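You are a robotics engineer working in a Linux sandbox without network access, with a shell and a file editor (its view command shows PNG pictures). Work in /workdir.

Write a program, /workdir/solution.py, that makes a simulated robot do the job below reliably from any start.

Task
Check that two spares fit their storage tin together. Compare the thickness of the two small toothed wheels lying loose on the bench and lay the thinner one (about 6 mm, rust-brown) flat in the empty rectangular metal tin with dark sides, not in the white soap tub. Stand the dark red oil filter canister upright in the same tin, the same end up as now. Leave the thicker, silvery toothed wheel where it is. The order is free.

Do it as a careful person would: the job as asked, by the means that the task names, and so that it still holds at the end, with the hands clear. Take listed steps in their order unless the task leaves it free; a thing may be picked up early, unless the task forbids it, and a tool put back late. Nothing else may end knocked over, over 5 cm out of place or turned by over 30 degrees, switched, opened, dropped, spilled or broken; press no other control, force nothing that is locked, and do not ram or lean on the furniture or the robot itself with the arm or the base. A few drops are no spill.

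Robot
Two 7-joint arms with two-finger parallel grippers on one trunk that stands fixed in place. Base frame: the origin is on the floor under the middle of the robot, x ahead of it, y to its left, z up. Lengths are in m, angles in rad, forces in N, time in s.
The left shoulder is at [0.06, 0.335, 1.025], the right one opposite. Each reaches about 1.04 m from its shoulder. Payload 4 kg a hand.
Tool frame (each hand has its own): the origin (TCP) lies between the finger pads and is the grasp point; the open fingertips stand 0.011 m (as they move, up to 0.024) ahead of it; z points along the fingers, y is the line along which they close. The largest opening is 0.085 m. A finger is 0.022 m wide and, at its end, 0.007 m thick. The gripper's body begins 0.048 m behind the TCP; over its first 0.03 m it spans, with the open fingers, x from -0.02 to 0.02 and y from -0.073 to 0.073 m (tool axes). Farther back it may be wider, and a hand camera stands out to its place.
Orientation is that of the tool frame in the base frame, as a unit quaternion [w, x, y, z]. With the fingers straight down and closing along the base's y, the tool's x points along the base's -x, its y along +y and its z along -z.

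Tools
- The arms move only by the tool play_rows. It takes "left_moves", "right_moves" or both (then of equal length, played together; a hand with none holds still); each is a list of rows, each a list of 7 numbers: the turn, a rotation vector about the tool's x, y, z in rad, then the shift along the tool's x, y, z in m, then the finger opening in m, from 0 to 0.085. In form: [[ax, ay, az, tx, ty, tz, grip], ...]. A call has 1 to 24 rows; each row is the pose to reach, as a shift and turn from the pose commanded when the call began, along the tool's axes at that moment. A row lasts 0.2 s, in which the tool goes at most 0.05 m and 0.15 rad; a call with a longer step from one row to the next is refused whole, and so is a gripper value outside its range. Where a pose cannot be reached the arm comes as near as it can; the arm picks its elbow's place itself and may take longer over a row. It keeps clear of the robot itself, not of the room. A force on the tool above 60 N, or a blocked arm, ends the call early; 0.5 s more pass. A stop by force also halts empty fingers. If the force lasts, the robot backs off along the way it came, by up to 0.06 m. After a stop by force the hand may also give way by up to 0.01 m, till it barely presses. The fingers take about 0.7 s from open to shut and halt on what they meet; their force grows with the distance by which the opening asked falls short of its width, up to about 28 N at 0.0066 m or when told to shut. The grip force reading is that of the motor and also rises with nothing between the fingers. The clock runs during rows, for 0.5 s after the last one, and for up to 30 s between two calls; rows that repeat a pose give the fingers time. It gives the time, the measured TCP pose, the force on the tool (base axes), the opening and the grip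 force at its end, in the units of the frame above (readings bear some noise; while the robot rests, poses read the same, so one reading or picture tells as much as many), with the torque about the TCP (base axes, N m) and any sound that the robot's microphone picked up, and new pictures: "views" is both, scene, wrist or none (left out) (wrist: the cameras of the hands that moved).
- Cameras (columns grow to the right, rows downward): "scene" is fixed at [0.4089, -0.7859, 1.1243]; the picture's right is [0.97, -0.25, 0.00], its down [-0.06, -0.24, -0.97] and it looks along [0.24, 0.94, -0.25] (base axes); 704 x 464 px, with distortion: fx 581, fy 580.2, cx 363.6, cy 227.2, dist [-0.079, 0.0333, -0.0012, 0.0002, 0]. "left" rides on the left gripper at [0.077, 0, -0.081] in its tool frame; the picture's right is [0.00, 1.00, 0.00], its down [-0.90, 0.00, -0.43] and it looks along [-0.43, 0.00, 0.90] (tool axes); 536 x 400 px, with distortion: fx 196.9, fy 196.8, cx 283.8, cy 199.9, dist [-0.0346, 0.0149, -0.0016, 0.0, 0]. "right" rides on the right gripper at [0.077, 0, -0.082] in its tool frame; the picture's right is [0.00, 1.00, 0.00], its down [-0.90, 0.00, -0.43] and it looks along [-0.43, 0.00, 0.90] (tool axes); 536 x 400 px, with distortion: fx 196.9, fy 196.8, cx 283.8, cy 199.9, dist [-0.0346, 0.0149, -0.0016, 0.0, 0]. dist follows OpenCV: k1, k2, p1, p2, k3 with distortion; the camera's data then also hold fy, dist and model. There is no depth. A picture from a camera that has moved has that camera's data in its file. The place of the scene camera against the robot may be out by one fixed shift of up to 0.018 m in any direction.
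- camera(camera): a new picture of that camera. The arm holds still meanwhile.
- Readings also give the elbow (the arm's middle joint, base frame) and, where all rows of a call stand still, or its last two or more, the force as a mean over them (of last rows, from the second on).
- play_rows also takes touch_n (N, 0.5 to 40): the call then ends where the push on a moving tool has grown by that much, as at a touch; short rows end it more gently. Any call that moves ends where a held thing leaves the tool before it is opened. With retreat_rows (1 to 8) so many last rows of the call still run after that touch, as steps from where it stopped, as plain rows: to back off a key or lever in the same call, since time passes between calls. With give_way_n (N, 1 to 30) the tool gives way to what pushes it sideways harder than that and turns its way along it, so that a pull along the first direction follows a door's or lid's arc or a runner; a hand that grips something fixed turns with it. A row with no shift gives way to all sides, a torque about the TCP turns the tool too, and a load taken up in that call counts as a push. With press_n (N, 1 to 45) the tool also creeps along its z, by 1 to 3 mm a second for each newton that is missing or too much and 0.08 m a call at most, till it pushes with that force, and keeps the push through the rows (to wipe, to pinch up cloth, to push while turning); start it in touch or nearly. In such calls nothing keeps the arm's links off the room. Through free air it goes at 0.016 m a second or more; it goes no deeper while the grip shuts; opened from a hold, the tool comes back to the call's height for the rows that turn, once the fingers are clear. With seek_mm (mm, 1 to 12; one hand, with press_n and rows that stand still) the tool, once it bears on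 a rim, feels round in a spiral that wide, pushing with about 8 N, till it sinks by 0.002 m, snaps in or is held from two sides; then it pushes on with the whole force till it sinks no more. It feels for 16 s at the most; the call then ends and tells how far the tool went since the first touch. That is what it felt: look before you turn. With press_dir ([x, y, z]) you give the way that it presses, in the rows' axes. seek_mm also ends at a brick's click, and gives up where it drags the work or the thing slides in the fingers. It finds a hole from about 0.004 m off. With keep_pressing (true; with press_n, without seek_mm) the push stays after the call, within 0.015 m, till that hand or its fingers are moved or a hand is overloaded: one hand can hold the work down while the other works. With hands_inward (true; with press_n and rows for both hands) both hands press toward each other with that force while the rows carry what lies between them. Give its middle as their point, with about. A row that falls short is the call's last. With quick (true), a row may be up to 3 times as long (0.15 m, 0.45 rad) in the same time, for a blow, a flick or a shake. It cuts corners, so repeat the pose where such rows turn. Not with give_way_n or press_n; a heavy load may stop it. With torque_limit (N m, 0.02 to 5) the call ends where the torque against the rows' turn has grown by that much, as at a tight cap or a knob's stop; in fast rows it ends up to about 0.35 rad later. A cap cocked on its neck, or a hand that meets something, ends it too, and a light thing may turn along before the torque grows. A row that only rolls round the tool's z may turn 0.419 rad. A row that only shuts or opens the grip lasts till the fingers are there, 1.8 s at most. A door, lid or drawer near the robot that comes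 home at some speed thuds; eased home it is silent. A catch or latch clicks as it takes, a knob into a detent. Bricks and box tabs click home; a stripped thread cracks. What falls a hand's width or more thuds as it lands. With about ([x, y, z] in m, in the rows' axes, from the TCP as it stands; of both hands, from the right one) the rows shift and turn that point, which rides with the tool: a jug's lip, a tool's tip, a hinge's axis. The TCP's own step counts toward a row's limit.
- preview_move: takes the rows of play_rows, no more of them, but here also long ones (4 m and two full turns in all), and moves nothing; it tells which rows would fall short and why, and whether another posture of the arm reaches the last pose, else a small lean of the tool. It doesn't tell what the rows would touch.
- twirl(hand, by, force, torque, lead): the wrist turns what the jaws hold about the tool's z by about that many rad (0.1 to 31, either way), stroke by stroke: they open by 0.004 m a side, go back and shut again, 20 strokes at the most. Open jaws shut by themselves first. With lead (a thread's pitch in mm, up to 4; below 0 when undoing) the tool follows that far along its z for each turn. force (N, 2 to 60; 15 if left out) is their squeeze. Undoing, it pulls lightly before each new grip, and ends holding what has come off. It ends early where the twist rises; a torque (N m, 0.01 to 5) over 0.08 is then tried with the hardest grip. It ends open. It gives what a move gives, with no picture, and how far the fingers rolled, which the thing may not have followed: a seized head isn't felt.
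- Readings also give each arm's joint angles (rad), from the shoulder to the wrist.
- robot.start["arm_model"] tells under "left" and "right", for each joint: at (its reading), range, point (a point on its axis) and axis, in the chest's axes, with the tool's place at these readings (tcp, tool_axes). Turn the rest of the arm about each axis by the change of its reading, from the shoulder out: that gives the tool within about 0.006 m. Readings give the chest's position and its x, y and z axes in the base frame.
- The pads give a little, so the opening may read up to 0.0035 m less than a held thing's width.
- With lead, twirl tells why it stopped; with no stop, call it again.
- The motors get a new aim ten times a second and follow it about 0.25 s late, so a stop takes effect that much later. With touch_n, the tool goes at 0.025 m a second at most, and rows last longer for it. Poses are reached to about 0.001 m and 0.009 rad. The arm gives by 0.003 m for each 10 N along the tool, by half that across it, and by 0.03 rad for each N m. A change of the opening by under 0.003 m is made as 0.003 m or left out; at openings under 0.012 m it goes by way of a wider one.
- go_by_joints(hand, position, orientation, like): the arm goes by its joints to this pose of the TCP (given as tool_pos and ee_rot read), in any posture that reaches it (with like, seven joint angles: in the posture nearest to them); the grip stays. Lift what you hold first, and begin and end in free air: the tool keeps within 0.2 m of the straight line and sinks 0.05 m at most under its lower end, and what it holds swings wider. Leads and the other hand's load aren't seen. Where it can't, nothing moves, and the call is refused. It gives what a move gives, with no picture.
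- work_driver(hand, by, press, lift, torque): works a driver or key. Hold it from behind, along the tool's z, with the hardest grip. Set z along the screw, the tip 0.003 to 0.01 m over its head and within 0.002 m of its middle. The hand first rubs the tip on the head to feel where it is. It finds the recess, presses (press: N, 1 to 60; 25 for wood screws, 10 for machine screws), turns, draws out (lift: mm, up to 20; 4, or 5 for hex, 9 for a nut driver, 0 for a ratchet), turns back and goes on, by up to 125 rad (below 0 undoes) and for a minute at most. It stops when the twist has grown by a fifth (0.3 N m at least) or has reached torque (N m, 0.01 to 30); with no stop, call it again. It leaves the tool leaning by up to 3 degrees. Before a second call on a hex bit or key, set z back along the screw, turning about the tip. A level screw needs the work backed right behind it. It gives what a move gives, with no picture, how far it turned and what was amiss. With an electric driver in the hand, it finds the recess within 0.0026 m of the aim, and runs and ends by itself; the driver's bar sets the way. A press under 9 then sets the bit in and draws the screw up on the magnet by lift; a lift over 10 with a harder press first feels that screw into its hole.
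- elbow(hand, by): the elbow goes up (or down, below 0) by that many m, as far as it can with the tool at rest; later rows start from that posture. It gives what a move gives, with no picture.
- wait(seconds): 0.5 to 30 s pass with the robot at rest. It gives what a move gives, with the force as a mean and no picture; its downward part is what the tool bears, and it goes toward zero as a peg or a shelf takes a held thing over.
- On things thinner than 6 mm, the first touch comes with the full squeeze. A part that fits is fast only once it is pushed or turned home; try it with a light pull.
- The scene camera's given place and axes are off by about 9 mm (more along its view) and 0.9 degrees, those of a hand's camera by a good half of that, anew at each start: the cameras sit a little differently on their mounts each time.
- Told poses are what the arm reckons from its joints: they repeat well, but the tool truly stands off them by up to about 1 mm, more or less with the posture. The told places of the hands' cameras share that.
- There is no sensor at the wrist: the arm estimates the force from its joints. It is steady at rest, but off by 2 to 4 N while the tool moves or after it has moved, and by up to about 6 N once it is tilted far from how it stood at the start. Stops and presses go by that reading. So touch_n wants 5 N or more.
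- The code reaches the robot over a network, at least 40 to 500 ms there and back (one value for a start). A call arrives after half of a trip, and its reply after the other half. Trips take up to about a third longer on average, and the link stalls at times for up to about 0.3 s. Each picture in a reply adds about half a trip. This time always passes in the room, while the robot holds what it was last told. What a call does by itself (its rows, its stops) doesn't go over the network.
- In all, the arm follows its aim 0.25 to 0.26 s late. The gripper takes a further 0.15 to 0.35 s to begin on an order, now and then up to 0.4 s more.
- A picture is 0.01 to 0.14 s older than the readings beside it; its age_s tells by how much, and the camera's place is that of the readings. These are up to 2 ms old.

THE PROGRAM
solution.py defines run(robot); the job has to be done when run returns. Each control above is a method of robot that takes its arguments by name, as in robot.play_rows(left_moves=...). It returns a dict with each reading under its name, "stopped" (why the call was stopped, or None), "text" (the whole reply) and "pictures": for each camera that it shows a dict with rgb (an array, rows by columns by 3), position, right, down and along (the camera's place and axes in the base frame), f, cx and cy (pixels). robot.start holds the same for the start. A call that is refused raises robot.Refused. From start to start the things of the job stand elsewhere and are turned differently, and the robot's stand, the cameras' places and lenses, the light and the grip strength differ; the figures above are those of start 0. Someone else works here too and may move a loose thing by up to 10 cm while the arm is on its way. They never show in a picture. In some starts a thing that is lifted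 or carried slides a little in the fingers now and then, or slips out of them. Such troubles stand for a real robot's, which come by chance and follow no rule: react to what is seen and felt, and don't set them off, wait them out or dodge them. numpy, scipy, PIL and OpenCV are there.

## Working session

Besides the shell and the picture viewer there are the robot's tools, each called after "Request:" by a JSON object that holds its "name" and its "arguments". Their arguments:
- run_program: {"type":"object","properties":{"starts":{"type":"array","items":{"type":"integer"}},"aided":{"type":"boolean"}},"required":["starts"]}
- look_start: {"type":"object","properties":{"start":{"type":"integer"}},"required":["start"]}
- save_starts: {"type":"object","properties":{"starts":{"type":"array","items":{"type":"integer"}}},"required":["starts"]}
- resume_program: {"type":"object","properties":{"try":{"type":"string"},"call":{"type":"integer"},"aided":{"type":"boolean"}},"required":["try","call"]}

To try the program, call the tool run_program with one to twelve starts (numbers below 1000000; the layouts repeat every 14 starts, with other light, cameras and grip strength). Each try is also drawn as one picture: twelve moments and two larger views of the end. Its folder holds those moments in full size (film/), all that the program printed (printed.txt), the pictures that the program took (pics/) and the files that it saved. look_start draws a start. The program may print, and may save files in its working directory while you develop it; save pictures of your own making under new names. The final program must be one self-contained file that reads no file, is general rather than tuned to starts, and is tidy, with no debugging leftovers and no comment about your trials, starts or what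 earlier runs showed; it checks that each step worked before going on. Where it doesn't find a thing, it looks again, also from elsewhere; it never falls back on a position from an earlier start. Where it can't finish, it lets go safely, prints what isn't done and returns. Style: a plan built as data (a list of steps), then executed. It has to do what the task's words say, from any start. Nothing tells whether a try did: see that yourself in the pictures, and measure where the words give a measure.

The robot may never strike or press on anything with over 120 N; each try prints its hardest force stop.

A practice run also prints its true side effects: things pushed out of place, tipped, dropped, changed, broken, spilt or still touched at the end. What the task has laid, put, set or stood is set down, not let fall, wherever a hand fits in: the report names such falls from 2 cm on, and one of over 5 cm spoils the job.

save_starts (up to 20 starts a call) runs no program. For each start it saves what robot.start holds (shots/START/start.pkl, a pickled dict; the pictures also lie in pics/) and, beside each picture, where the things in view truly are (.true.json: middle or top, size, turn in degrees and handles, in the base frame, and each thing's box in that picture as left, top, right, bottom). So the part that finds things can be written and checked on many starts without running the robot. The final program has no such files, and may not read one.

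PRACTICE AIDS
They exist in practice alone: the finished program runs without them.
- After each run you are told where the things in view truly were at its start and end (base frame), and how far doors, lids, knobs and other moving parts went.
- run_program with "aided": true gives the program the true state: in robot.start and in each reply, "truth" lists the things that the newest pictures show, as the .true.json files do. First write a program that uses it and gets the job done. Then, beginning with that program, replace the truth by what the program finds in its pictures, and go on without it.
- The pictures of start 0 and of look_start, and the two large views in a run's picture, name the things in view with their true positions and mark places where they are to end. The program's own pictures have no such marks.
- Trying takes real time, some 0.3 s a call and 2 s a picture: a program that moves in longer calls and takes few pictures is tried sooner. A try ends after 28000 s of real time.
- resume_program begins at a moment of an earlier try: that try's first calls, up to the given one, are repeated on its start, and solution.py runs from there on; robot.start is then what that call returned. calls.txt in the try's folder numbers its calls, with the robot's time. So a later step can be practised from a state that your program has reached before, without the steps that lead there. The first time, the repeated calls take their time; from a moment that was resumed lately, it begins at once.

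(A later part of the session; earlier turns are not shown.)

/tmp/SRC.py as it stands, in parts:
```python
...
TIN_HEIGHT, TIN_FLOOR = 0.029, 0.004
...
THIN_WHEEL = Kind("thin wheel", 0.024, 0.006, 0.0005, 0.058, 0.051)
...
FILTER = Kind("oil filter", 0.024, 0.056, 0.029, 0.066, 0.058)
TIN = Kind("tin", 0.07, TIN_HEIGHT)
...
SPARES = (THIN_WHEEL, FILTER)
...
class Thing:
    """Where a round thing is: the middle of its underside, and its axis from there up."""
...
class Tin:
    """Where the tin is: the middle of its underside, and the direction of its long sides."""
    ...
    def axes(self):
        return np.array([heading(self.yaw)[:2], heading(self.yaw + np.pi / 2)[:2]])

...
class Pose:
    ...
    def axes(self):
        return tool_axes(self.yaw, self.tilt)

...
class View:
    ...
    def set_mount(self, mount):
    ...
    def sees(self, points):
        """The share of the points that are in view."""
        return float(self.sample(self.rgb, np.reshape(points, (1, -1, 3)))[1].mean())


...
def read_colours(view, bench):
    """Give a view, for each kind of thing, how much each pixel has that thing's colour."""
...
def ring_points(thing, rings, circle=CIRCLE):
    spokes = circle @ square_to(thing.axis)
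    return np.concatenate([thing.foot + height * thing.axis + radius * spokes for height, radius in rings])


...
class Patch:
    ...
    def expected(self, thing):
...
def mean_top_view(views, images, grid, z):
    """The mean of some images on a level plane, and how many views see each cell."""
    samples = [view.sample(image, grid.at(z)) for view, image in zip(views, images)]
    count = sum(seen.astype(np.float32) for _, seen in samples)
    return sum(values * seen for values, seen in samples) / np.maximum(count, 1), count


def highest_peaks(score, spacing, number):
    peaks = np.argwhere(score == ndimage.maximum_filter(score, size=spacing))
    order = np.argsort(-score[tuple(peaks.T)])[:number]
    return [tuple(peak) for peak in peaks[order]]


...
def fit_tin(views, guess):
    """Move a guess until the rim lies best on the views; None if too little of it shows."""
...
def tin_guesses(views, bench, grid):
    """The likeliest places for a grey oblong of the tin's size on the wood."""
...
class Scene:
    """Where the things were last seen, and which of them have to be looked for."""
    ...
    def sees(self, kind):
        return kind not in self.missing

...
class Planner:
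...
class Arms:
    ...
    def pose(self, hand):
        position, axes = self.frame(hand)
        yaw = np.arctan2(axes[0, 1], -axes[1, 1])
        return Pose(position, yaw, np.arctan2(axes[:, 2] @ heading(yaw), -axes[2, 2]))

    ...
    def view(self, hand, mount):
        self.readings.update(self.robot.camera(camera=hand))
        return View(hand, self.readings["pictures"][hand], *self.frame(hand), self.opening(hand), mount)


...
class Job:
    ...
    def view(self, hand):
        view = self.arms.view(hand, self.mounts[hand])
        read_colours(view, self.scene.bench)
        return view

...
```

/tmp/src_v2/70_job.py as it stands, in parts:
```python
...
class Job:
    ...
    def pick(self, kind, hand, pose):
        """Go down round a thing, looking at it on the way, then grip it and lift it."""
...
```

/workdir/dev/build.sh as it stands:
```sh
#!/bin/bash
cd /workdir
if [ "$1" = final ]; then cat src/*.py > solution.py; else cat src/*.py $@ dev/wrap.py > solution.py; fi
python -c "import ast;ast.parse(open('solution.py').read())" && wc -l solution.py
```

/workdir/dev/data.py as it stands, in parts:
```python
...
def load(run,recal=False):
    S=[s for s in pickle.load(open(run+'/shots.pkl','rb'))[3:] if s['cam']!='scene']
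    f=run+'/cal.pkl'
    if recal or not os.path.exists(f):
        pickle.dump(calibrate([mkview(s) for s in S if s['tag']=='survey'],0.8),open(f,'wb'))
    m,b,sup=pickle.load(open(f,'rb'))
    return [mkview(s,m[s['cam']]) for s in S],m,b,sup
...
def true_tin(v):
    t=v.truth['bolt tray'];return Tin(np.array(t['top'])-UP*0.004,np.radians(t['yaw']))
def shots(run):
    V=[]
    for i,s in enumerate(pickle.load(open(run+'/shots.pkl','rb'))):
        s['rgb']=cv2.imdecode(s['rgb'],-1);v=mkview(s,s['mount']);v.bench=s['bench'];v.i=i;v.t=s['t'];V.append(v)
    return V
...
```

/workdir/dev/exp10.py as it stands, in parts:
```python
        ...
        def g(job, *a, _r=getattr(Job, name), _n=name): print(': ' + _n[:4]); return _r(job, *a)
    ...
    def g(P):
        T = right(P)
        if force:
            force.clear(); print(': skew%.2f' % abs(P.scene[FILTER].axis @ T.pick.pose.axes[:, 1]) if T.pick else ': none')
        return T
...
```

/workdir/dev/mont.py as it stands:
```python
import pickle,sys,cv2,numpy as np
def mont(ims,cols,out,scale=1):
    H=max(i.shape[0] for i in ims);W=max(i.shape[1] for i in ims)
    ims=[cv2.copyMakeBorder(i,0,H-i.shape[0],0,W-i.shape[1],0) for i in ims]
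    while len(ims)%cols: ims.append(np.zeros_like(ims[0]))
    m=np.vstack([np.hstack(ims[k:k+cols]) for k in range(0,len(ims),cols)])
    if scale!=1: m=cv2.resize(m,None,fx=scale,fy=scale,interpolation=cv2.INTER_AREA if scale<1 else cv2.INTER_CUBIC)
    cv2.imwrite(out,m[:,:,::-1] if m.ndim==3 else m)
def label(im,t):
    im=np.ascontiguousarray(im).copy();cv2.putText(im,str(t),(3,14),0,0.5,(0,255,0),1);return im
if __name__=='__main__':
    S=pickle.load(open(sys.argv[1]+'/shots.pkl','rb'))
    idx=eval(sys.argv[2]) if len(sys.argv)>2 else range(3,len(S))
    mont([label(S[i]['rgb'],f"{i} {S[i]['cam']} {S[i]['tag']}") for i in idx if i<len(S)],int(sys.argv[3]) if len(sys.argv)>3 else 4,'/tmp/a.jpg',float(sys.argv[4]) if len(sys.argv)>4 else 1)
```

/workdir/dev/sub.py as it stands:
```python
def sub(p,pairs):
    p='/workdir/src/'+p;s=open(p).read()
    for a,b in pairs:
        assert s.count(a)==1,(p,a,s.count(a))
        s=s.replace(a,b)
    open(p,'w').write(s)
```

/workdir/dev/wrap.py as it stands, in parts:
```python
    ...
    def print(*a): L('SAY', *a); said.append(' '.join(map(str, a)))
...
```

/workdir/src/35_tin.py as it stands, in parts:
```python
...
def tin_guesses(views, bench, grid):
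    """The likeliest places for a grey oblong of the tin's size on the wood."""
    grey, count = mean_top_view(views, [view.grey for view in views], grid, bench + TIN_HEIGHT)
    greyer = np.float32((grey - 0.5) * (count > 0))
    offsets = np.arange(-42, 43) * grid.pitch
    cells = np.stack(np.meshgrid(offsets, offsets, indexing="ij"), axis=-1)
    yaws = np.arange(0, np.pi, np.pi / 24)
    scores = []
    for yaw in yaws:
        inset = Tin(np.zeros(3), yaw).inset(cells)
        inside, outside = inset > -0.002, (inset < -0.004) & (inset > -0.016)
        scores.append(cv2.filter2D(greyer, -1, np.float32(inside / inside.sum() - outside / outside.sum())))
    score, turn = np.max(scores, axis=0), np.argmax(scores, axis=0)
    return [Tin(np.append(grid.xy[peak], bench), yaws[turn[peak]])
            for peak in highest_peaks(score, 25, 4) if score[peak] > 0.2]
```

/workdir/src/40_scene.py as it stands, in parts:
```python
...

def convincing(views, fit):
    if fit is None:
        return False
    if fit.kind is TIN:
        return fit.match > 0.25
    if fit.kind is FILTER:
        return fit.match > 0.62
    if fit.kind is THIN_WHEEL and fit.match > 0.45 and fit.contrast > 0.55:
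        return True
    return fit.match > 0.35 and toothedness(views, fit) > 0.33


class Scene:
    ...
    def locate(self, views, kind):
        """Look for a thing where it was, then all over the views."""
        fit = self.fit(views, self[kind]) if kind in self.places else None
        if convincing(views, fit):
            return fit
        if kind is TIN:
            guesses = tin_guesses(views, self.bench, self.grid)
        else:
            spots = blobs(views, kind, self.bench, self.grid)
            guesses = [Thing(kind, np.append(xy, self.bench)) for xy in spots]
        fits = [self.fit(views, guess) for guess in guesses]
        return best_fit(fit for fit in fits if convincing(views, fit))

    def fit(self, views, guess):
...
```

Request:
{"name": "run_program", "arguments": {"starts": [72,73,74,76,77,78], "aided": true}}

```text
start 72: the program ran to its end; ended at 774 s after 402 calls; force stops 0; side effects: none; picture: runs/034_start72/film.png
truly, at the start (base frame, m): old sprocket middle [0.703, -0.165, 0.803], turned 159.0 degrees; bolt tray top [0.852, -0.054, 0.804], turned 180.0 degrees; used oil filter middle [0.892, 0.289, 0.828], turned 49.0 degrees; gear wheel middle [0.75, -0.07, 0.806], turned -90.0 degrees
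truly, at the end (base frame, m): old sprocket middle [0.871, -0.05, 0.807], turned -162.0 degrees; bolt tray top [0.848, -0.06, 0.804], turned -178.0 degrees; used oil filter middle [0.821, -0.07, 0.832], turned -134.0 degrees
truly, parts that move: left bench drawer slides from 0 (shut) to 330 (open) mm: 0 at the start, 0 to 0 on the way, 0 at the end; thirteenth length of the rear tyre bead turns from 0 (shut) to 85 (open) degrees: -0 at the start, -0 to -0 on the way, -0 at the end; fourteenth length of the rear tyre bead turns from 0 (shut) to 85 (open) degrees: -0 at the start, -0 to -0 on the way, -0 at the end; twelfth length of the rear tyre bead turns from 0 (shut) to 85 (open) degrees: -0 at the start, -0 to -0 on the way, -0 at the end; fifteenth length of the rear tyre bead turns from 0 (shut) to 85 (open) degrees: -0 at the start, -0 to -0 on the way, -0 at the end; eleventh length of the rear tyre bead turns from 0 (shut) to 85 (open) degrees: -0 at the start, -0 to -0 on the way, -0 at the end; sixteenth length of the rear tyre bead turns from 0 (shut) to 85 (open) degrees: -0 at the start, -0 to -0 on the way, -0 at the end
t=774 views=160 J J  5/12 mm. F slipped. DROP. [z32 t0 seen 0] set_ F slipped. stan F slid in the fingers. stan F slid in the fingers. stan set_ F slipped. stan set_ DROP. [z32 t0 seen 0] F slipped. set_ F slipped. stan set_ F slipped. stan set_ DROP. [z32 t0 seen 0] F slipped. set_ F slipped. END t0/0 DONE

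start 73: the program ran to its end; ended at 389 s after 260 calls; force stops 0; side effects: none; picture: runs/034_start73/film.png
truly, at the start (base frame, m): old sprocket middle [0.72, -0.18, 0.803], turned -100.0 degrees; bolt tray top [0.847, 0.239, 0.804], turned -175.0 degrees; used oil filter middle [0.771, 0.098, 0.828], turned -160.0 degrees; gear wheel middle [0.75, -0.07, 0.806], turned -90.0 degrees
truly, at the end (base frame, m): old sprocket middle [0.877, 0.232, 0.807], turned -110.0 degrees; bolt tray top [0.843, 0.239, 0.804], turned -175.0 degrees; used oil filter middle [0.822, 0.241, 0.832], turned -112.0 degrees
truly, parts that move: left bench drawer slides from 0 (shut) to 330 (open) mm: 0 at the start, 0 to 0 on the way, 0 at the end; thirteenth length of the rear tyre bead turns from 0 (shut) to 85 (open) degrees: -0 at the start, -0 to -0 on the way, -0 at the end; fourteenth length of the rear tyre bead turns from 0 (shut) to 85 (open) degrees: -0 at the start, -0 to -0 on the way, -0 at the end; fifteenth length of the rear tyre bead turns from 0 (shut) to 85 (open) degrees: -0 at the start, -0 to -0 on the way, -0 at the end; twelfth length of the rear tyre bead turns from 0 (shut) to 85 (open) degrees: -0 at the start, -0 to -0 on the way, -0 at the end
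t=389 views=100 J J  8/12 mm. DROP. [z32 t0 seen 0] set_ DROP. [z32 t0 seen 0] set_ F slipped. F slipped. F slipped. DROP. [z32 t0 seen 0] set_ F slipped. END t0/0 DONE

start 74: the program ran to its end; ended at 369 s after 220 calls; force stops 0; side effects: none; picture: runs/034_start74/film.png
truly, at the start (base frame, m): old sprocket middle [0.742, -0.289, 0.803], turned 31.0 degrees; bolt tray top [0.822, 0.093, 0.804], turned 85.0 degrees; used oil filter middle [0.809, 0.241, 0.828], turned 94.0 degrees
truly, at the end (base frame, m): old sprocket middle [0.838, 0.111, 0.807], turned 46.0 degrees; bolt tray top [0.82, 0.088, 0.804], turned 86.0 degrees; used oil filter middle [0.811, 0.064, 0.832], turned 108.0 degrees
truly, parts that move: left bench drawer slides from 0 (shut) to 330 (open) mm: 0 at the start, 0 to 0 on the way, 0 at the end; thirteenth length of the rear tyre bead turns from 0 (shut) to 85 (open) degrees: -0 at the start, -0 to -0 on the way, -0 at the end; right bench drawer slides from 0 (shut) to 330 (open) mm: 0 at the start, 0 to 0 on the way, 0 at the end; fourteenth length of the rear tyre bead turns from 0 (shut) to 85 (open) degrees: -0 at the start, -0 to -0 on the way, -0 at the end; fifteenth length of the rear tyre bead turns from 0 (shut) to 85 (open) degrees: -0 at the start, -0 to -0 on the way, -0 at the end
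t=369 views=80 J J  4/11 mm. W moved. DROP. [z35 t8 seen 0] set_ DROP. [z32 t0 seen 0] set_ DROP. [z32 t0 seen 0] set_ END t0/0 DONE

start 76: the program ran to its end; ended at 369 s after 234 calls; force stops 0; side effects: none; picture: runs/034_start76/film.png
truly, at the start (base frame, m): old sprocket middle [0.723, -0.316, 0.803], turned 171.0 degrees; bolt tray top [0.808, 0.12, 0.804], turned 122.0 degrees; used oil filter middle [0.863, 0.242, 0.828], turned -137.0 degrees
truly, at the end (base frame, m): old sprocket middle [0.811, 0.14, 0.807], turned -164.0 degrees; bolt tray top [0.809, 0.112, 0.804], turned 121.0 degrees; used oil filter middle [0.817, 0.085, 0.832], turned -155.0 degrees; gear wheel middle [0.7, -0.12, 0.806], turned -90.0 degrees
truly, parts that move: thirteenth length of the rear tyre bead turns from 0 (shut) to 85 (open) degrees: -0 at the start, -0 to -0 on the way, -0 at the end; fourteenth length of the rear tyre bead turns from 0 (shut) to 85 (open) degrees: -0 at the start, -0 to -0 on the way, -0 at the end; left bench drawer slides from 0 (shut) to 330 (open) mm: 0 at the start, 0 to 0 on the way, 0 at the end; twelfth length of the rear tyre bead turns from 0 (shut) to 85 (open) degrees: -0 at the start, -0 to -0 on the way, -0 at the end; fifteenth length of the rear tyre bead turns from 0 (shut) to 85 (open) degrees: -0 at the start, -0 to -0 on the way, -0 at the end; eleventh length of the rear tyre bead turns from 0 (shut) to 85 (open) degrees: -0 at the start, -0 to -0 on the way, -0 at the end; sixteenth length of the rear tyre bead turns from 0 (shut) to 85 (open) degrees: -0 at the start, -0 to -0 on the way, -0 at the end; right bench drawer slides from 0 (shut) to 330 (open) mm: 0 at the start, 0 to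 0 on the way, 0 at the end
t=368 views=90 J J  6/12 mm. W slipped. DROP. [z35 t9 seen 12] stan set_ DROP. [z32 t0 seen 0] set_ F slipped. F slipped. DROP. [z32 t0 seen 0] set_ END t0/0 DONE

start 77: the program ran to its end; ended at 386 s after 205 calls; force stops 0; side effects: none; picture: runs/034_start77/film.png
truly, at the start (base frame, m): old sprocket middle [0.733, -0.237, 0.803], turned 122.0 degrees; bolt tray top [0.812, -0.056, 0.804], turned -4.0 degrees; used oil filter middle [0.838, 0.216, 0.828], turned 11.0 degrees; gear wheel middle [0.7, -0.02, 0.806], turned -90.0 degrees; tin of bolts middle [0.812, -0.056, 0.814], turned -4.0 degrees
truly, at the end (base frame, m): old sprocket middle [0.796, -0.055, 0.807], turned 154.0 degrees; bolt tray top [0.819, -0.053, 0.804], turned -3.0 degrees; used oil filter middle [0.848, -0.043, 0.832], turned -77.0 degrees
truly, parts that move: left bench drawer slides from 0 (shut) to 330 (open) mm: 0 at the start, 0 to 0 on the way, 0 at the end; fourteenth length of the rear tyre bead turns from 0 (shut) to 85 (open) degrees: -0 at the start, -0 to -0 on the way, -0 at the end; thirteenth length of the rear tyre bead turns from 0 (shut) to 85 (open) degrees: -0 at the start, -0 to -0 on the way, -0 at the end; fifteenth length of the rear tyre bead turns from 0 (shut) to 85 (open) degrees: -0 at the start, -0 to -0 on the way, -0 at the end
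t=386 views=75 J J  7/13 mm. DROP. [z35 t7 seen 0] set_ DROP. [z35 t8 seen 0] set_ DROP. [z32 t0 seen 0] set_ END t0/0 DONE

start 78: the program ran to its end; ended at 482 s after 281 calls; force stops 0; side effects: none; picture: runs/034_start78/film.png
truly, at the start (base frame, m): old sprocket middle [0.808, -0.338, 0.803], turned -19.0 degrees; bolt tray top [0.838, -0.016, 0.804], turned 79.0 degrees; used oil filter middle [0.69, 0.086, 0.828], turned -61.0 degrees
truly, at the end (base frame, m): old sprocket middle [0.848, -0.036, 0.807], turned -10.0 degrees; used oil filter middle [0.833, 0.013, 0.832], turned 149.0 degrees; gear wheel middle [0.7, -0.12, 0.806], turned -90.0 degrees
truly, parts that move: thirteenth length of the rear tyre bead turns from 0 (shut) to 85 (open) degrees: -0 at the start, -0 to -0 on the way, -0 at the end; left bench drawer slides from 0 (shut) to 330 (open) mm: 0 at the start, 0 to 0 on the way, 0 at the end; fourteenth length of the rear tyre bead turns from 0 (shut) to 85 (open) degrees: -0 at the start, -0 to -0 on the way, -0 at the end; twelfth length of the rear tyre bead turns from 0 (shut) to 85 (open) degrees: -0 at the start, -0 to -0 on the way, -0 at the end; right bench drawer slides from 0 (shut) to 330 (open) mm: 0 at the start, 0 to 0 on the way, 0 at the end; fifteenth length of the rear tyre bead turns from 0 (shut) to 85 (open) degrees: -0 at the start, -0 to -0 on the way, -0 at the end
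t=481 views=108 J J  6/12 mm. W moved. W slipped. F slipped. DROP. [z32 t0 seen 0] set_ DROP. [z32 t0 seen 0] set_ F slipped. stan set_ DROP. [z35 t8 seen 0] set_ F slipped. END t0/0 DONE
```

```bash
cd /workdir && grep -n "SEEN\|MISSING\|SAY\|JOINTS" runs/033_start62/log.txt | cut -c1-150 | head -20; cat dev/exp10.py | head -5; cat src/*.py | diff dev/final_v2.py - | grep -c '^[<>]'
```

```text
17: 173.8    MISSING tin ([0.808, 0.119, 0.814], 0)
18: 173.8    SEEN oil filter [0.8113 0.0806 0.8396] match 0.89 lean 54 err [ 0.3  1.6 -0.4] 52
19: 173.8    SEEN thick wheel [ 0.7004 -0.1194  0.8056] match 0.78 lean 0 err [ 0.4  0.6 -0.4] 0
20: 173.8    SEEN thin wheel [0.8125 0.1386 0.8026] match 0.75 lean 0 err [ 0.5 -0.4 -4.4] 0
37: 218.7    MISSING tin ([0.808, 0.119, 0.814], 0)
54: 244.9    MISSING tin ([0.808, 0.119, 0.814], 0)
71: 289.5    MISSING tin ([0.808, 0.119, 0.814], 0)
74: 324.0 SAY Not done: find the tin, the wheels and the filter; see that the brown wheel is the thinner one; see where the tin is; have the filter st


def _prepare(robot, L, truth):
    rng = np.random.default_rng(int(abs(robot.start['left_tool_pos'][0]) * 1e4))
    todo = [1, 1, 1]; real = Job.set_down; find = Job.find; pend = []; force = []
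23
```

```bash
cd /workdir && for r in runs/032_* runs/034_*; do echo -n "$(basename $r) "; grep "SEEN tin" $r/log.txt | sed 's/.*match \([0-9.]*\).*/\1/' | awk 'NR==1{f=$1;m=$1}{if($1<m)m=$1}END{printf "first %s min %s n %d ", f,m,NR}'; grep -c "MISSING tin" $r/log.txt; done; cd dev; python3 - <<'E'
from data import *
V=shots('/workdir/runs/033_start62');m={v.hand if hasattr(v,'hand') else None:0 for v in V}
S=V[8:16];b=S[0].bench
for v in S: read_colours(v,b)
sc=Scene();sc.bench=b;t=true_tin(S[-1])
print('guesses',[(np.round(g.foot[:2],3),round(np.degrees(g.yaw))) for g in tin_guesses(S,b,sc.grid)])
f=fit_tin(S,t);print('fit from truth',f)
E
```

```text
032_start56 first 0.55 min 0.42 n 9 0
032_start57 first 0.60 min 0.52 n 9 0
032_start58 first 0.53 min 0.49 n 9 0
032_start59 first 0.50 min 0.50 n 11 0
032_start60 first 0.44 min 0.44 n 8 0
032_start61 first 0.57 min 0.45 n 8 0
032_start62 first 0.55 min 0.38 n 21 0
032_start63 first 0.53 min 0.35 n 10 1
032_start64 first 0.54 min 0.50 n 8 0
032_start65 first 0.66 min 0.51 n 12 0
032_start66 first 0.55 min 0.51 n 8 0
032_start69 first 0.58 min 0.43 n 9 0
034_start72 first 0.52 min 0.47 n 16 0
034_start73 first 0.48 min 0.47 n 12 0
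034_start74 first 0.43 min 0.41 n 12 0
034_start76 first 0.60 min 0.43 n 13 0
034_start77 first 0.58 min 0.46 n 12 0
034_start78 first 0.59 min 0.57 n 12 0
guesses [(array([ 0.568, -0.306]), 0), (array([1.1 , 0.01]), 0), (array([1.032, 0.54 ]), 158), (array([ 0.586, -0.502]), 90)]
fit from truth Tin(foot=array([0.80851946, 0.11967835, 0.8       ]), yaw=np.float64(2.126801687433082), match=0.5129092558420044)
```

```bash
cd /workdir/dev && cat > t_guess.py <<'E'
from data import *
from multiprocessing import Pool
def scores(S,b,grid,imgs):
    grey,count=mean_top_view(S,imgs,grid,b+TIN_HEIGHT);greyer=np.float32((grey-0.5)*(count>0))
    offsets=np.arange(-42,43)*grid.pitch;cells=np.stack(np.meshgrid(offsets,offsets,indexing="ij"),axis=-1);out=[]
    for yaw in np.arange(0,np.pi,np.pi/24):
        inset=Tin(np.zeros(3),yaw).inset(cells);i,o=inset>-0.002,(inset<-0.004)&(inset>-0.016)
        out.append(cv2.filter2D(greyer,-1,np.float32(i/i.sum()-o/o.sum())))
    sc=np.max(out,0);return [(grid.xy[p],sc[p]) for p in highest_peaks(sc,25,30)]
def do(r):
    V=shots(r);b=V[9].bench;grid=Scene().grid;o=r[14:].ljust(13)
    for S in (V[:8],V[-2:]):
        for v in S: read_colours(v,b)
        t=[v for v in S if 'bolt tray' in v.truth][-1];t=true_tin(t);o+=' ||'
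        for imgs in ([v.grey for v in S],[np.maximum(v.grey,np.maximum(v.shade[FILTER],v.shade[THIN_WHEEL])) for v in S]):
            P=scores(S,b,grid,imgs);k=[i for i,(p,s) in enumerate(P) if np.linalg.norm(p-t.foot[:2])<0.02]
            rest=[s for i,(p,s) in enumerate(P) if i not in k]
            o+=' | '+(f'#{k[0]+1} {P[k[0]][1]:.2f}' if k else 'none   ')+f' vs {rest[0]:.2f}'
    return o
if __name__=='__main__':
    for o in Pool(2).map(do,sorted(glob.glob('/workdir/runs/03[234]_*'))): print(o)
E
python3 t_guess.py
```

```text
032_start56   || | #1 0.74 vs 0.48 | #1 0.71 vs 0.47 || | #1 0.45 vs 0.35 | #1 0.70 vs 0.35
032_start57   || | #1 0.63 vs 0.48 | #1 0.60 vs 0.48 || | #1 0.43 vs 0.40 | #1 0.69 vs 0.38
032_start58   || | #1 0.62 vs 0.42 | #2 0.54 vs 0.60 || | #1 0.43 vs 0.37 | #1 0.70 vs 0.66
032_start59   || | #1 0.73 vs 0.42 | #1 0.67 vs 0.64 || | #2 0.46 vs 0.47 | #1 0.66 vs 0.46
032_start60   || | #1 0.61 vs 0.48 | #1 0.57 vs 0.49 || | none    vs 0.41 | #1 0.65 vs 0.40
032_start61   || | #1 0.73 vs 0.48 | #1 0.69 vs 0.47 || | #1 0.46 vs 0.35 | #1 0.74 vs 0.46
032_start62   || | #1 0.68 vs 0.50 | #1 0.65 vs 0.50 || | none    vs 0.33 | #1 0.55 vs 0.33
032_start63   || | #1 0.67 vs 0.50 | #1 0.64 vs 0.50 || | #1 0.49 vs 0.36 | #1 0.75 vs 0.36
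032_start64   || | #1 0.57 vs 0.48 | #1 0.56 vs 0.48 || | none    vs 0.43 | #1 0.66 vs 0.42
032_start65   || | #1 0.58 vs 0.41 | #2 0.53 vs 0.55 || | #1 0.49 vs 0.43 | #1 0.73 vs 0.44
032_start66   || | #1 0.63 vs 0.44 | #1 0.62 vs 0.54 || | #1 0.42 vs 0.37 | #1 0.71 vs 0.38
032_start69   || | none    vs 0.47 | none    vs 0.48 || | none    vs 0.40 | #2 0.39 vs 0.40
033_start62   || | none    vs 0.51 | #1 0.53 vs 0.50 || | #8 0.31 vs 0.39 | #1 0.55 vs 0.38
034_start72   || | #1 0.74 vs 0.45 | #1 0.71 vs 0.62 || | #1 0.40 vs 0.36 | #1 0.69 vs 0.67
034_start73   || | #1 0.75 vs 0.43 | #1 0.68 vs 0.64 || | #2 0.46 vs 0.47 | #1 0.65 vs 0.46
034_start74   || | #1 0.64 vs 0.43 | #1 0.61 vs 0.55 || | none    vs 0.42 | #1 0.57 vs 0.42
034_start76   || | #1 0.73 vs 0.48 | #1 0.67 vs 0.47 || | #3 0.39 vs 0.48 | #1 0.64 vs 0.45
034_start77   || | #1 0.75 vs 0.51 | #1 0.69 vs 0.51 || | #1 0.45 vs 0.33 | #1 0.72 vs 0.35
034_start78   || | #1 0.66 vs 0.50 | #1 0.63 vs 0.50 || | #2 0.40 vs 0.42 | #1 0.68 vs 0.41
```

```bash
cd /workdir/dev && grep -n "SEEN tin\|MISSING" ../runs/032_start69/log.txt | head -3 | cut -c1-140; ls -d ../runs/*start{13,27,41,55,69,223} 2>/dev/null | while read r; do [ -f $r/shots.pkl ] && echo $r; done; cat > t_guess2.py <<'E'
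from t_guess import *
def do(r):
    try:
        V=shots(r);b=V[9].bench;S=V[:8]
    except Exception as e: return r+' skip'
    grid=Scene().grid;o=r[14:].ljust(13)
    M={}
    for s in pickle.load(open(r+'/shots.pkl','rb'))[8:]: M[s['cam']]=s['mount']
    for v,s in zip(S,pickle.load(open(r+'/shots.pkl','rb'))): v.set_mount(M.get(s['cam'],np.zeros(6)));read_colours(v,b)
    t=Tin(np.array([0.677,0.04,0.8]),np.radians(-6))
    for imgs in ([v.grey for v in S],[np.maximum(v.grey,np.maximum(v.shade[FILTER],v.shade[THIN_WHEEL])) for v in S]):
        P=scores(S,b,grid,imgs);o+=' | '+' '.join(f'#{i+1} {s:.2f} {np.round((p-t.foot[:2])*1000)}' for i,(p,s) in enumerate(P) if np.linalg.norm(p-t.foot[:2])<0.06)+f' 4th {P[3][1]:.2f} 6th {P[5][1]:.2f}'
    return o
if __name__=='__main__':
    R=[os.path.dirname(p) for p in sorted(glob.glob('/workdir/runs/*/shots.pkl')) if int(p.split('start')[1].split('/')[0])%14==13]
    for o in Pool(2).map(do,R): print(o)
E
python3 t_guess2.py
```

```text
19:  26.7    SEEN tin [0.6769 0.0409 0.8143] match 0.58 yaw 173.6 err [-0.1  0.9  0.3] 0
78: 122.8    SEEN tin [0.6772 0.0406 0.8143] match 0.63 yaw 173.7 err [0.2 0.6 0.3] 0
89: 140.0    SEEN tin [0.677  0.0409 0.8143] match 0.43 yaw 173.6 err [0.  0.9 0.3] 0
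../runs/005_start13
../runs/006_start13
../runs/009_start13
../runs/010_start13
../runs/011_start27
../runs/012_start27
../runs/016_start41
../runs/024_start55
../runs/028_start223
../runs/032_start69
/workdir/runs/005_start13 skip
/workdir/runs/006_start13 skip
/workdir/runs/009_start13 skip
010_start13   | #2 0.44 [17.  0.] 4th 0.42 6th 0.36 | #2 0.43 [17.  0.] 4th 0.40 6th 0.37
011_start27   | #1 0.44 [17. -2.] 4th 0.40 6th 0.39 | #1 0.42 [17. -2.] 4th 0.40 6th 0.39
012_start27   | #1 0.44 [17. -2.] 4th 0.40 6th 0.39 | #2 0.43 [17. -2.] 4th 0.40 6th 0.38
016_start41   | #1 0.45 [17. -2.] 4th 0.38 6th 0.36 | #2 0.43 [17. -2.] 4th 0.37 6th 0.36
020_start7531 | #1 0.46 [17. -2.] 4th 0.38 6th 0.37 | #1 0.44 [17. -2.] 4th 0.38 6th 0.36
023_start7531 | #1 0.46 [15. -2.] 4th 0.39 6th 0.38 | #1 0.45 [17. -2.] 4th 0.39 6th 0.38
024_start55   | #1 0.44 [17. -2.] 4th 0.38 6th 0.36 | #1 0.43 [17. -2.] 4th 0.38 6th 0.35
028_start223  | #1 0.47 [15. -2.] 4th 0.38 6th 0.36 | #1 0.45 [15. -2.] 4th 0.36 6th 0.35
032_start69   | #1 0.43 [17. -2.] 4th 0.38 6th 0.38 | #1 0.40 [17. -2.] 4th 0.38 6th 0.36
```

```bash
cd /workdir/dev && python3 - <<'E'
from sub import sub
sub('35_tin.py', [
('''    """The likeliest places for a grey oblong of the tin's size on the wood."""
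    grey, count = mean_top_view(views, [view.grey for view in views], grid, bench + TIN_HEIGHT)
''','''    """The likeliest places for a grey oblong of the tin's size on the wood; spares may be in it."""
    images = [np.max([view.grey, *(view.shade[kind] for kind in SPARES)], axis=0) for view in views]
    grey, count = mean_top_view(views, images, grid, bench + TIN_HEIGHT)
'''),
("highest_peaks(score, 25, 4) if score[peak] > 0.2","highest_peaks(score, 25, 7) if score[peak] > 0.2"),
])
E
cat > t_guess3.py <<'E'
from data import *
from multiprocessing import Pool
def do(r):
    raw=pickle.load(open(r+'/shots.pkl','rb'));V=shots(r);b=V[9].bench;grid=Scene().grid;o=r[14:].ljust(14);M={s['cam']:s['mount'] for s in raw[8:]}
    for v,s in zip(V[:8],raw): v.set_mount(M.get(s['cam'],np.zeros(6)))
    for S in (V[:8],V[8:10],V[-2:]):
        for v in S: read_colours(v,b)
        T=[v for v in V[:S[-1].i+1] if 'bolt tray' in v.truth]
        if not T: return o+' no truth'
        t=true_tin(T[-1]);t0=time.time();F=[f for f in (fit_tin(S,g) for g in tin_guesses(S,b,grid)) if f]
        near=lambda f:np.linalg.norm(f.foot[:2]-t.foot[:2])<0.004
        o+=' | true %.2f false %.2f %.1fs'%(max([f.match for f in F if near(f)],default=0),max([f.match for f in F if not near(f)],default=0),time.time()-t0)
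    return o
if __name__=='__main__':
    for o in Pool(2).map(do,sorted(glob.glob('/workdir/runs/03[234]_*'))+['/workdir/runs/028_start223','/workdir/runs/024_start55']): print(o)
E
python3 t_guess3.py
```

```text
032_start56    | true 0.55 false 0.04 1.0s | true 0.49 false 0.05 0.6s | true 0.49 false 0.08 0.6s
032_start57    | true 0.60 false 0.09 0.9s | true 0.55 false 0.06 0.6s | true 0.53 false 0.13 0.6s
032_start58    | true 0.53 false 0.06 1.0s | true 0.57 false 0.10 0.6s | true 0.57 false 0.05 0.6s
032_start59    | true 0.50 false 0.15 1.0s | true 0.58 false 0.10 0.6s | true 0.57 false 0.14 0.6s
032_start60    | true 0.44 false 0.11 1.0s | true 0.00 false 0.20 0.6s | true 0.51 false 0.12 0.6s
032_start61    | true 0.57 false 0.13 1.0s | true 0.47 false 0.04 0.6s | true 0.44 false 0.02 0.6s
032_start62    | true 0.55 false 0.07 1.0s | true 0.60 false 0.10 0.6s | true 0.46 false 0.05 0.6s
032_start63    | true 0.53 false 0.08 0.9s | true 0.51 false 0.08 0.6s | true 0.35 false 0.05 0.6s
032_start64    | true 0.54 false 0.04 0.9s | true 0.58 false 0.13 0.6s | true 0.56 false 0.07 0.6s
032_start65    | true 0.66 false 0.08 1.0s | true 0.57 false 0.11 0.6s | true 0.51 false 0.10 0.6s
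032_start66    | true 0.55 false 0.15 0.9s | true 0.56 false 0.11 0.6s | true 0.51 false 0.06 0.6s
032_start69    | true 0.58 false 0.10 0.9s | true 0.43 false 0.08 0.6s | true 0.54 false 0.08 0.6s
033_start62    | true 0.46 false 0.07 0.9s | true 0.62 false 0.09 0.7s | true 0.56 false 0.06 0.6s
034_start72    | true 0.52 false 0.29 1.0s | true 0.52 false 0.10 0.6s | true 0.56 false 0.07 0.6s
034_start73    | true 0.48 false 0.06 1.0s | true 0.60 false 0.08 0.7s | true 0.48 false 0.04 0.6s
034_start74    | true 0.43 false 0.22 1.0s | true 0.00 false 0.25 0.6s | true 0.46 false 0.13 0.6s
034_start76    | true 0.60 false 0.11 1.0s | true 0.56 false 0.08 0.6s | true 0.44 false 0.08 0.6s
034_start77    | true 0.58 false 0.10 0.9s | true 0.54 false 0.11 0.6s | true 0.46 false 0.11 0.6s
034_start78    | true 0.59 false 0.05 1.0s | true 0.63 false 0.18 0.6s | true 0.61 false 0.10 0.6s
028_start223   | true 0.48 false 0.09 1.0s | true 0.45 false 0.06 0.6s | true 0.39 false 0.05 0.6s
024_start55    | true 0.57 false 0.07 1.0s | true 0.44 false 0.06 0.6s | true 0.42 false 0.13 0.6s
```

```bash
cd /workdir/dev && python3 - <<'E'
from data import *
for r,sl in (('034_start72',slice(0,8)),('034_start74',slice(0,8)),('034_start74',slice(8,10)),('032_start60',slice(8,10))):
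    r='/workdir/runs/'+r;raw=pickle.load(open(r+'/shots.pkl','rb'));V=shots(r);b=V[9].bench;grid=Scene().grid;M={s['cam']:s['mount'] for s in raw[8:]}
    for v,s in zip(V[:8],raw): v.set_mount(M.get(s['cam'],np.zeros(6)))
    S=V[sl]
    for v in S: read_colours(v,b)
    t=true_tin(V[7]);print(r[14:],'tin',np.round(t.foot[:2],3),round(np.degrees(t.yaw)),'seen',[round(v.sees(ring_points(Thing(TIN,t.foot),[(0.028,0.05)])),2) for v in S])
    for i,g in enumerate(tin_guesses(S,b,grid)):
        f=fit_tin(S,g)
        if f and f.match>0.17: print('   ',i+1,np.round(f.foot[:2],3),round(np.degrees(f.yaw)),round(f.match,2))
E
```

```text
034_start72 tin [ 0.852 -0.054] 180 seen [1.0, 1.0, 0.12, 0.62, 0.55, 1.0, 0.3, 0.42]
    1 [ 0.853 -0.053] -1 0.52
    3 [ 1.116 -0.259] 81 0.29
034_start74 tin [0.822 0.093] 85 seen [1.0, 1.0, 0.57, 0.0, 0.97, 0.45, 1.0, 0.0]
    1 [0.822 0.093] 85 0.43
    3 [ 1.114 -0.212] 81 0.22
034_start74 tin [0.822 0.093] 85 seen [1.0, 1.0]
    1 [0.803 0.077] 175 0.25
032_start60 tin [0.822 0.093] 85 seen [1.0, 1.0]
    1 [0.804 0.077] 175 0.2
```

```bash
cd /workdir && cat runs/0{1,2,3}*/log.txt 2>/dev/null | grep "SEEN tin" | sed 's/.*match //' | sort -n | awk 'NR<=8{print} END{print NR" in all"}'; cat runs/0{1,2,3}*/log.txt | grep -c "MISSING tin"; grep -n "MISSING tin" -B4 -A3 runs/032_start63/log.txt | cut -c1-130
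```

```text
0.29 yaw 121.5 err [0.9 0.6 0.3] 0
0.29 yaw 121.6 err [0.8 0.6 0.3] 0
0.29 yaw 121.6 err [0.9 0.5 0.3] 0
0.29 yaw 121.6 err [0.9 0.7 0.3] 0
0.31 yaw 121.6 err [0.8 0.6 0.3] 0
0.31 yaw 121.6 err [1.  0.7 0.3] 0
0.31 yaw 121.8 err [1.  0.4 0.3] 0
0.33 yaw 121.8 err [0.9 0.5 0.3] 0
633 in all
11
151- 191.2    SEEN tin [ 0.8139 -0.0457  0.8144] match 0.40 yaw 176.6 err [ 0.9 10.3  0.4] 0
152- 192.7 carry right 3 [ 0.8374 -0.0378  0.8936] [20.4 27. ] w 0.0475 F [0.4, -0.5, 0.1] str 0.706 q [ 0.35  1.12 -0.02  0.59  0
153- 192.7 VIEW 41 watch_load
154- 192.7    LOAD oil filter moved [0. 0. 0.] shown True err [ 0.8  0.6 -0.6] 0
155: 192.7    MISSING tin ([0.813, -0.056, 0.814], 0)
156- 192.7 SAY Trying to stand the filter upright in the tin: the oil filter could not be set down in the tin.
157- 194.5 back_off/lift right 3 [ 0.8375 -0.038   0.8939] [20.4 27. ] w 0.0475 F [0.4, -0.4, 0.2] str 0.707 q [ 0.35  1.12 -0.02 
158- 194.5 VIEW 42 back_off/lift/watch_load
```

```bash
cd /workdir && for f in runs/0{1,2,3}*/log.txt; do grep -m1 "SEEN tin" $f | sed 's/.*match \([0-9.]*\).*/\1/'; done | sort -n | awk 'NR<=6{printf "%s ",$1} END{print "of "NR}'
cd dev && python3 - <<'E'
from sub import sub
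sub('40_scene.py', [
('''def convincing(views, fit):
    if fit is None:
        return False
    if fit.kind is TIN:
        return fit.match > 0.25
''','''def convincing(views, fit, elsewhere=False):
    """Whether a fit is the thing; the tin has to match better where it was not expected."""
    if fit is None:
        return False
    if fit.kind is TIN:
        return fit.match > (0.32 if elsewhere else 0.25)
'''),
("for fit in fits if convincing(views, fit))","for fit in fits if convincing(views, fit, elsewhere=True))"),
])
E
cd .. && dev/build.sh
```

```text
0.43 0.44 0.47 0.47 0.47 0.48 of 77
1773 solution.py
```

Request:
{"name": "resume_program", "arguments": {"try": "032_start62", "call": 69, "aided": true}}

```text
start 62: the program ran to its end; ended at 330 s after 74 calls; force stops 0; side effects: none; picture: runs/035_start62/film.png
truly, at the start (base frame, m): old sprocket middle [0.723, -0.316, 0.803], turned 171.0 degrees; bolt tray top [0.808, 0.12, 0.804], turned 122.0 degrees; used oil filter middle [0.863, 0.242, 0.828], turned -137.0 degrees; gear wheel middle [0.7, -0.12, 0.806], turned -90.0 degrees
truly, at the end (base frame, m): old sprocket middle [0.812, 0.139, 0.807], turned -148.0 degrees; bolt tray top [0.808, 0.119, 0.804], turned 122.0 degrees; used oil filter middle [0.814, 0.088, 0.832], turned -172.0 degrees; gear wheel middle [0.7, -0.12, 0.806], turned -90.0 degrees
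truly, parts that move: fourteenth length of the rear tyre bead turns from 0 (shut) to 85 (open) degrees: -0 at the start, -0 to -0 on the way, -0 at the end; left bench drawer slides from 0 (shut) to 330 (open) mm: 0 at the start, 0 to 0 on the way, 0 at the end; fifteenth length of the rear tyre bead turns from 0 (shut) to 85 (open) degrees: -0 at the start, -0 to -0 on the way, -0 at the end; thirteenth length of the rear tyre bead turns from 0 (shut) to 85 (open) degrees: -0 at the start, -0 to -0 on the way, -0 at the end; sixteenth length of the rear tyre bead turns from 0 (shut) to 85 (open) degrees: -0 at the start, -0 to -0 on the way, -0 at the end; twelfth length of the rear tyre bead turns from 0 (shut) to 85 (open) degrees: -0 at the start, -0 to -0 on the way, -0 at the end
t=330 views=32  7/12 mm. F slipped. DONE
```

```bash
cd /workdir && grep -v "VIEW\|travel\|survey" runs/035_start62/log.txt | sed 's/ str .* q \[[^]]*\]//' | cut -c1-175 | sed -n 12,52p
```

```text
 235.0    SEEN thin wheel [0.8119 0.1404 0.807 ] match 0.73 lean 0 err [-0.1  1.4 -0. ] 0
 247.4    SEEN oil filter [0.8119 0.0798 0.8394] match 0.92 lean 53 err [ 0.9  0.8 -0.6] 52
 249.7 filter/stand_filter_aside/grasp/approach right 4 [0.8095 0.0667 0.907 ] [82.3 60.1] w 0.0591 F [-0.9, 0.0, -1.0] 
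 249.7    SEEN oil filter [0.8119 0.0798 0.8394] match 0.91 lean 53 err [ 0.9  0.8 -0.6] 52
 253.8 right_filter/stand_filter_aside/grasp right 14 [0.8107 0.0673 0.8509] [82.3 60.1] w 0.0591 F [-0.9, 0.3, 1.0] 
 253.8    SEEN oil filter [0.8117 0.0799 0.8394] match 0.87 lean 53 err [ 0.7  0.9 -0.6] 52
 256.6 filter/stand_filter_aside/grasp/set_grip right 2 [0.8108 0.0672 0.8513] [82.2 60. ] w 0.0479 F [-0.5, 0.0, 1.2] 
 256.6    LOAD oil filter moved [0. 0. 0.] shown True err [-0.5 -0.2 -0.6] 51
 258.9 right_filter/stand_filter_aside/lift right 5 [0.8109 0.0672 0.881 ] [82.2 60. ] w 0.0479 F [-1.2, -0.1, -2.0] 
 258.9    LOAD oil filter moved [0. 0. 0.] shown True err [-0.4 -0.2  0.1] 51
 263.3 and_filter_aside/set_down_on_bench/carry right 19 [ 0.759  -0.1957  0.886 ] [29.9 27.1] w 0.0389 F [-1.3, -1.1, -0.4] STOP row 14 : the held thing left the tool; the co
 264.9 /set_down_on_bench/carry/let_go/set_grip right 2 [ 0.759  -0.1958  0.8858] [29.8 27. ] w 0.0627 F [-1.3, -0.7, -1.1] 
 266.6 side/set_down_on_bench/carry/let_go/rise right 4 [ 0.7591 -0.1955  0.9302] [29.8 27. ] w 0.0627 F [0.3, -0.6, 2.0] 
 266.6 SAY Trying to have the filter standing: the oil filter slipped out of the fingers.
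 270.9    SEEN oil filter [ 0.7962 -0.1167  0.828 ] match 0.84 lean 0 err [ 0.2  0.3 -0. ] 0
 278.6    SEEN oil filter [ 0.7963 -0.1163  0.828 ] match 0.82 lean 0 err [ 0.3  0.7 -0. ] 0
 280.7 grasp/approach right 4 [ 0.7888 -0.1188  0.893 ] [16.4 32.9] w 0.066 F [-2.2, 1.6, -0.5] 
 280.7    SEEN oil filter [ 0.7963 -0.1165  0.828 ] match 0.84 lean 0 err [ 0.3  0.5 -0. ] 0
 284.1 grasp right 10 [ 0.7889 -0.118   0.8523] [17.  33.1] w 0.066 F [-2.4, 0.8, 1.2] 
 284.1    SEEN oil filter [ 0.7963 -0.1165  0.828 ] match 0.83 lean 0 err [ 0.3  0.5 -0. ] 0
 286.9 grasp/set_grip right 2 [ 0.789  -0.1181  0.8528] [17.  33.1] w 0.0475 F [-2.3, 0.9, 1.0] 
 286.9    LOAD oil filter moved [0. 0. 0.] shown True err [ 0.1  0.1 -0. ] 0
 289.7 lift right 7 [ 0.7888 -0.1187  0.8933] [16.9 33.3] w 0.0475 F [-1.2, 1.6, -2.9] 
 289.7    LOAD oil filter moved [0. 0. 0.] shown True err [ 0.   0.5 -0.5] 0
 292.8 carry right 8 [ 0.8141 -0.0178  0.8934] [22.5 33.5] w 0.0475 F [-0.5, 1.2, -1.1] 
 295.3 carry right 8 [0.8064 0.0863 0.8938] [28.5 33.1] w 0.0475 F [-0.9, -0.3, -2.7] 
 295.3    LOAD oil filter moved [0. 0. 0.] shown True err [ 0.9  0.8 -0. ] 0
 295.3    SEEN tin [0.8097 0.1196 0.8145] match 0.68 yaw 121.5 err [1.7 0.6 0.5] 0
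 297.5 carry right 3 [0.808  0.0837 0.894 ] [28.4 33.1] w 0.0475 F [-0.3, 0.5, -2.0] 
 300.1 set_down/touch_down right 9 [0.808  0.0856 0.8617] [28.5 33.6] w 0.0475 F [-1.1, 1.6, 1.2] 
 303.8 set_down/touch_down right 19 [0.8082 0.085  0.8569] [28.5 33.7] w 0.0475 F [0.7, 0.9, -0.3] STOP row 14 : the force on the tool changed by as mu
 305.4 set_down/let_go/set_grip right 2 [0.808  0.0849 0.8566] [28.5 33.1] w 0.0587 F [0.3, 1.0, 0.2] 
 307.2 set_down/let_go/rise right 5 [0.8076 0.0846 0.9304] [28.5 33.2] w 0.0587 F [0.1, 1.5, -1.0] 
 317.8    SEEN tin [0.808  0.12   0.8145] match 0.60 yaw 121.6 err [0.  1.  0.5] 0
 317.8    SEEN oil filter [0.8135 0.0888 0.832 ] match 0.77 lean 0 err [-0.5  0.8 -0. ] 0
 317.8    SEEN thin wheel [0.812  0.1403 0.807 ] match 0.68 lean 0 err [-0.   1.3 -0. ] 0
 324.5    SEEN tin [0.8082 0.1199 0.8145] match 0.45 yaw 121.6 err [0.2 0.9 0.5] 0
 324.5    SEEN oil filter [0.8136 0.0886 0.832 ] match 0.78 lean 0 err [-0.4  0.6 -0. ] 0
 324.5    SEEN thin wheel [0.8115 0.1402 0.807 ] match 0.71 lean 0 err [-0.5  1.2 -0. ] 0
 330.2 park left 12 [0.4994 0.4483 1.0293] [0.2 6. ] w 0.0851 F [0.1, -1.9, 0.0] 
 330.2 park right 12 [ 0.4995 -0.4507  1.0303] [0.1 5.6] w 0.0851 F [-0.3, -0.1, -1.8] 
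```

```bash
cd /workdir && cat > dev/exp11.py <<'E'


def _prepare(robot, L, truth):
    force = [1]; grips = Planner.grips_on_filter; right = Planner.righting
    def f(P, hand):
        for c, firm in grips(P, hand):
            if not force or (c.pose is not None and 0.33 < abs(P.scene[FILTER].axis @ c.pose.axes[:, 1]) < 0.5): yield c, firm
    def g(P):
        T = right(P)
        if force:
            force.clear(); print(': skew%.2f' % abs(P.scene[FILTER].axis @ T.pick.pose.axes[:, 1]) if T.pick else ': none')
        return T
    Planner.grips_on_filter = f; Planner.righting = g
    park = Job.park
    def f(job):
        park(job); print(f": END t{truth['used oil filter']['tilt']}/{truth['old sprocket']['tilt']}")
    Job.park = f
E
dev/build.sh dev/exp11.py; for s in 58 69; do t=$(grep "DROP" runs/032_start$s/log.txt | awk '{print $1}'); awk -v t=$t '$2>t && n++<2' runs/032_start$s/calls.txt; done
```

```text
1790 solution.py
67 149.1 s play_rows
68 149.4 s camera
84 172.5 s play_rows
85 172.7 s camera
```

Request:
{"name": "resume_program", "arguments": {"try": "032_start62", "call": 69, "aided": true}}

```text
start 62: the program ran to its end; ended at 370 s after 99 calls; force stops 0; side effects: none; picture: runs/036_start62/film.png
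truly, at the start (base frame, m): old sprocket middle [0.723, -0.316, 0.803], turned 171.0 degrees; bolt tray top [0.808, 0.12, 0.804], turned 122.0 degrees; used oil filter middle [0.863, 0.242, 0.828], turned -137.0 degrees; gear wheel middle [0.7, -0.12, 0.806], turned -90.0 degrees
truly, at the end (base frame, m): old sprocket middle [0.812, 0.139, 0.807], turned -148.0 degrees; bolt tray top [0.808, 0.119, 0.804], turned 122.0 degrees; used oil filter middle [0.814, 0.088, 0.832], turned -151.0 degrees; gear wheel middle [0.7, -0.12, 0.806], turned -90.0 degrees
truly, parts that move: fourteenth length of the rear tyre bead turns from 0 (shut) to 85 (open) degrees: -0 at the start, -0 to -0 on the way, -0 at the end; left bench drawer slides from 0 (shut) to 330 (open) mm: 0 at the start, 0 to 0 on the way, 0 at the end; fifteenth length of the rear tyre bead turns from 0 (shut) to 85 (open) degrees: -0 at the start, -0 to -0 on the way, -0 at the end; thirteenth length of the rear tyre bead turns from 0 (shut) to 85 (open) degrees: -0 at the start, -0 to -0 on the way, -0 at the end; sixteenth length of the rear tyre bead turns from 0 (shut) to 85 (open) degrees: -0 at the start, -0 to -0 on the way, -0 at the end; twelfth length of the rear tyre bead turns from 0 (shut) to 85 (open) degrees: -0 at the start, -0 to -0 on the way, -0 at the end; first length of the rear tyre bead turns from 0 (shut) to 85 (open) degrees: -0 at the start, -0 to -0 on the way, -0 at the end; right bench drawer slides from 0 (shut) to 330 (open) mm: 0 at the start, 0 to 0 on the way, 0 at the end
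t=370 views=40  7/12 mm. skew0.35 F slipped. END t0/0 DONE
```

Request:
{"name": "resume_program", "arguments": {"try": "032_start58", "call": 68, "aided": true}}

```text
start 58: the program ran to its end; ended at 360 s after 101 calls; force stops 0; side effects: none; picture: runs/037_start58/film.png
truly, at the start (base frame, m): old sprocket middle [0.703, -0.165, 0.803], turned 159.0 degrees; bolt tray top [0.852, -0.054, 0.804], turned 180.0 degrees; used oil filter middle [0.892, 0.289, 0.828], turned 49.0 degrees
truly, at the end (base frame, m): old sprocket middle [0.87, -0.05, 0.807], turned -165.0 degrees; bolt tray top [0.851, -0.055, 0.804], turned 180.0 degrees; used oil filter middle [0.82, -0.066, 0.832], turned -66.0 degrees
truly, parts that move: left bench drawer slides from 0 (shut) to 330 (open) mm: 0 at the start, 0 to 0 on the way, 0 at the end; thirteenth length of the rear tyre bead turns from 0 (shut) to 85 (open) degrees: -0 at the start, -0 to -0 on the way, -0 at the end; fourteenth length of the rear tyre bead turns from 0 (shut) to 85 (open) degrees: -0 at the start, -0 to -0 on the way, -0 at the end; twelfth length of the rear tyre bead turns from 0 (shut) to 85 (open) degrees: -0 at the start, -0 to -0 on the way, -0 at the end; fifteenth length of the rear tyre bead turns from 0 (shut) to 85 (open) degrees: -0 at the start, -0 to -0 on the way, -0 at the end; eleventh length of the rear tyre bead turns from 0 (shut) to 85 (open) degrees: -0 at the start, -0 to -0 on the way, -0 at the end; sixteenth length of the rear tyre bead turns from 0 (shut) to 85 (open) degrees: -0 at the start, -0 to -0 on the way, -0 at the end; right bench drawer slides from 0 (shut) to 330 (open) mm: 0 at the start, 0 to 0 on the way, 0 at the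 end
t=359 views=42  6/12 mm. skew0.40 END t0/0 DONE
```

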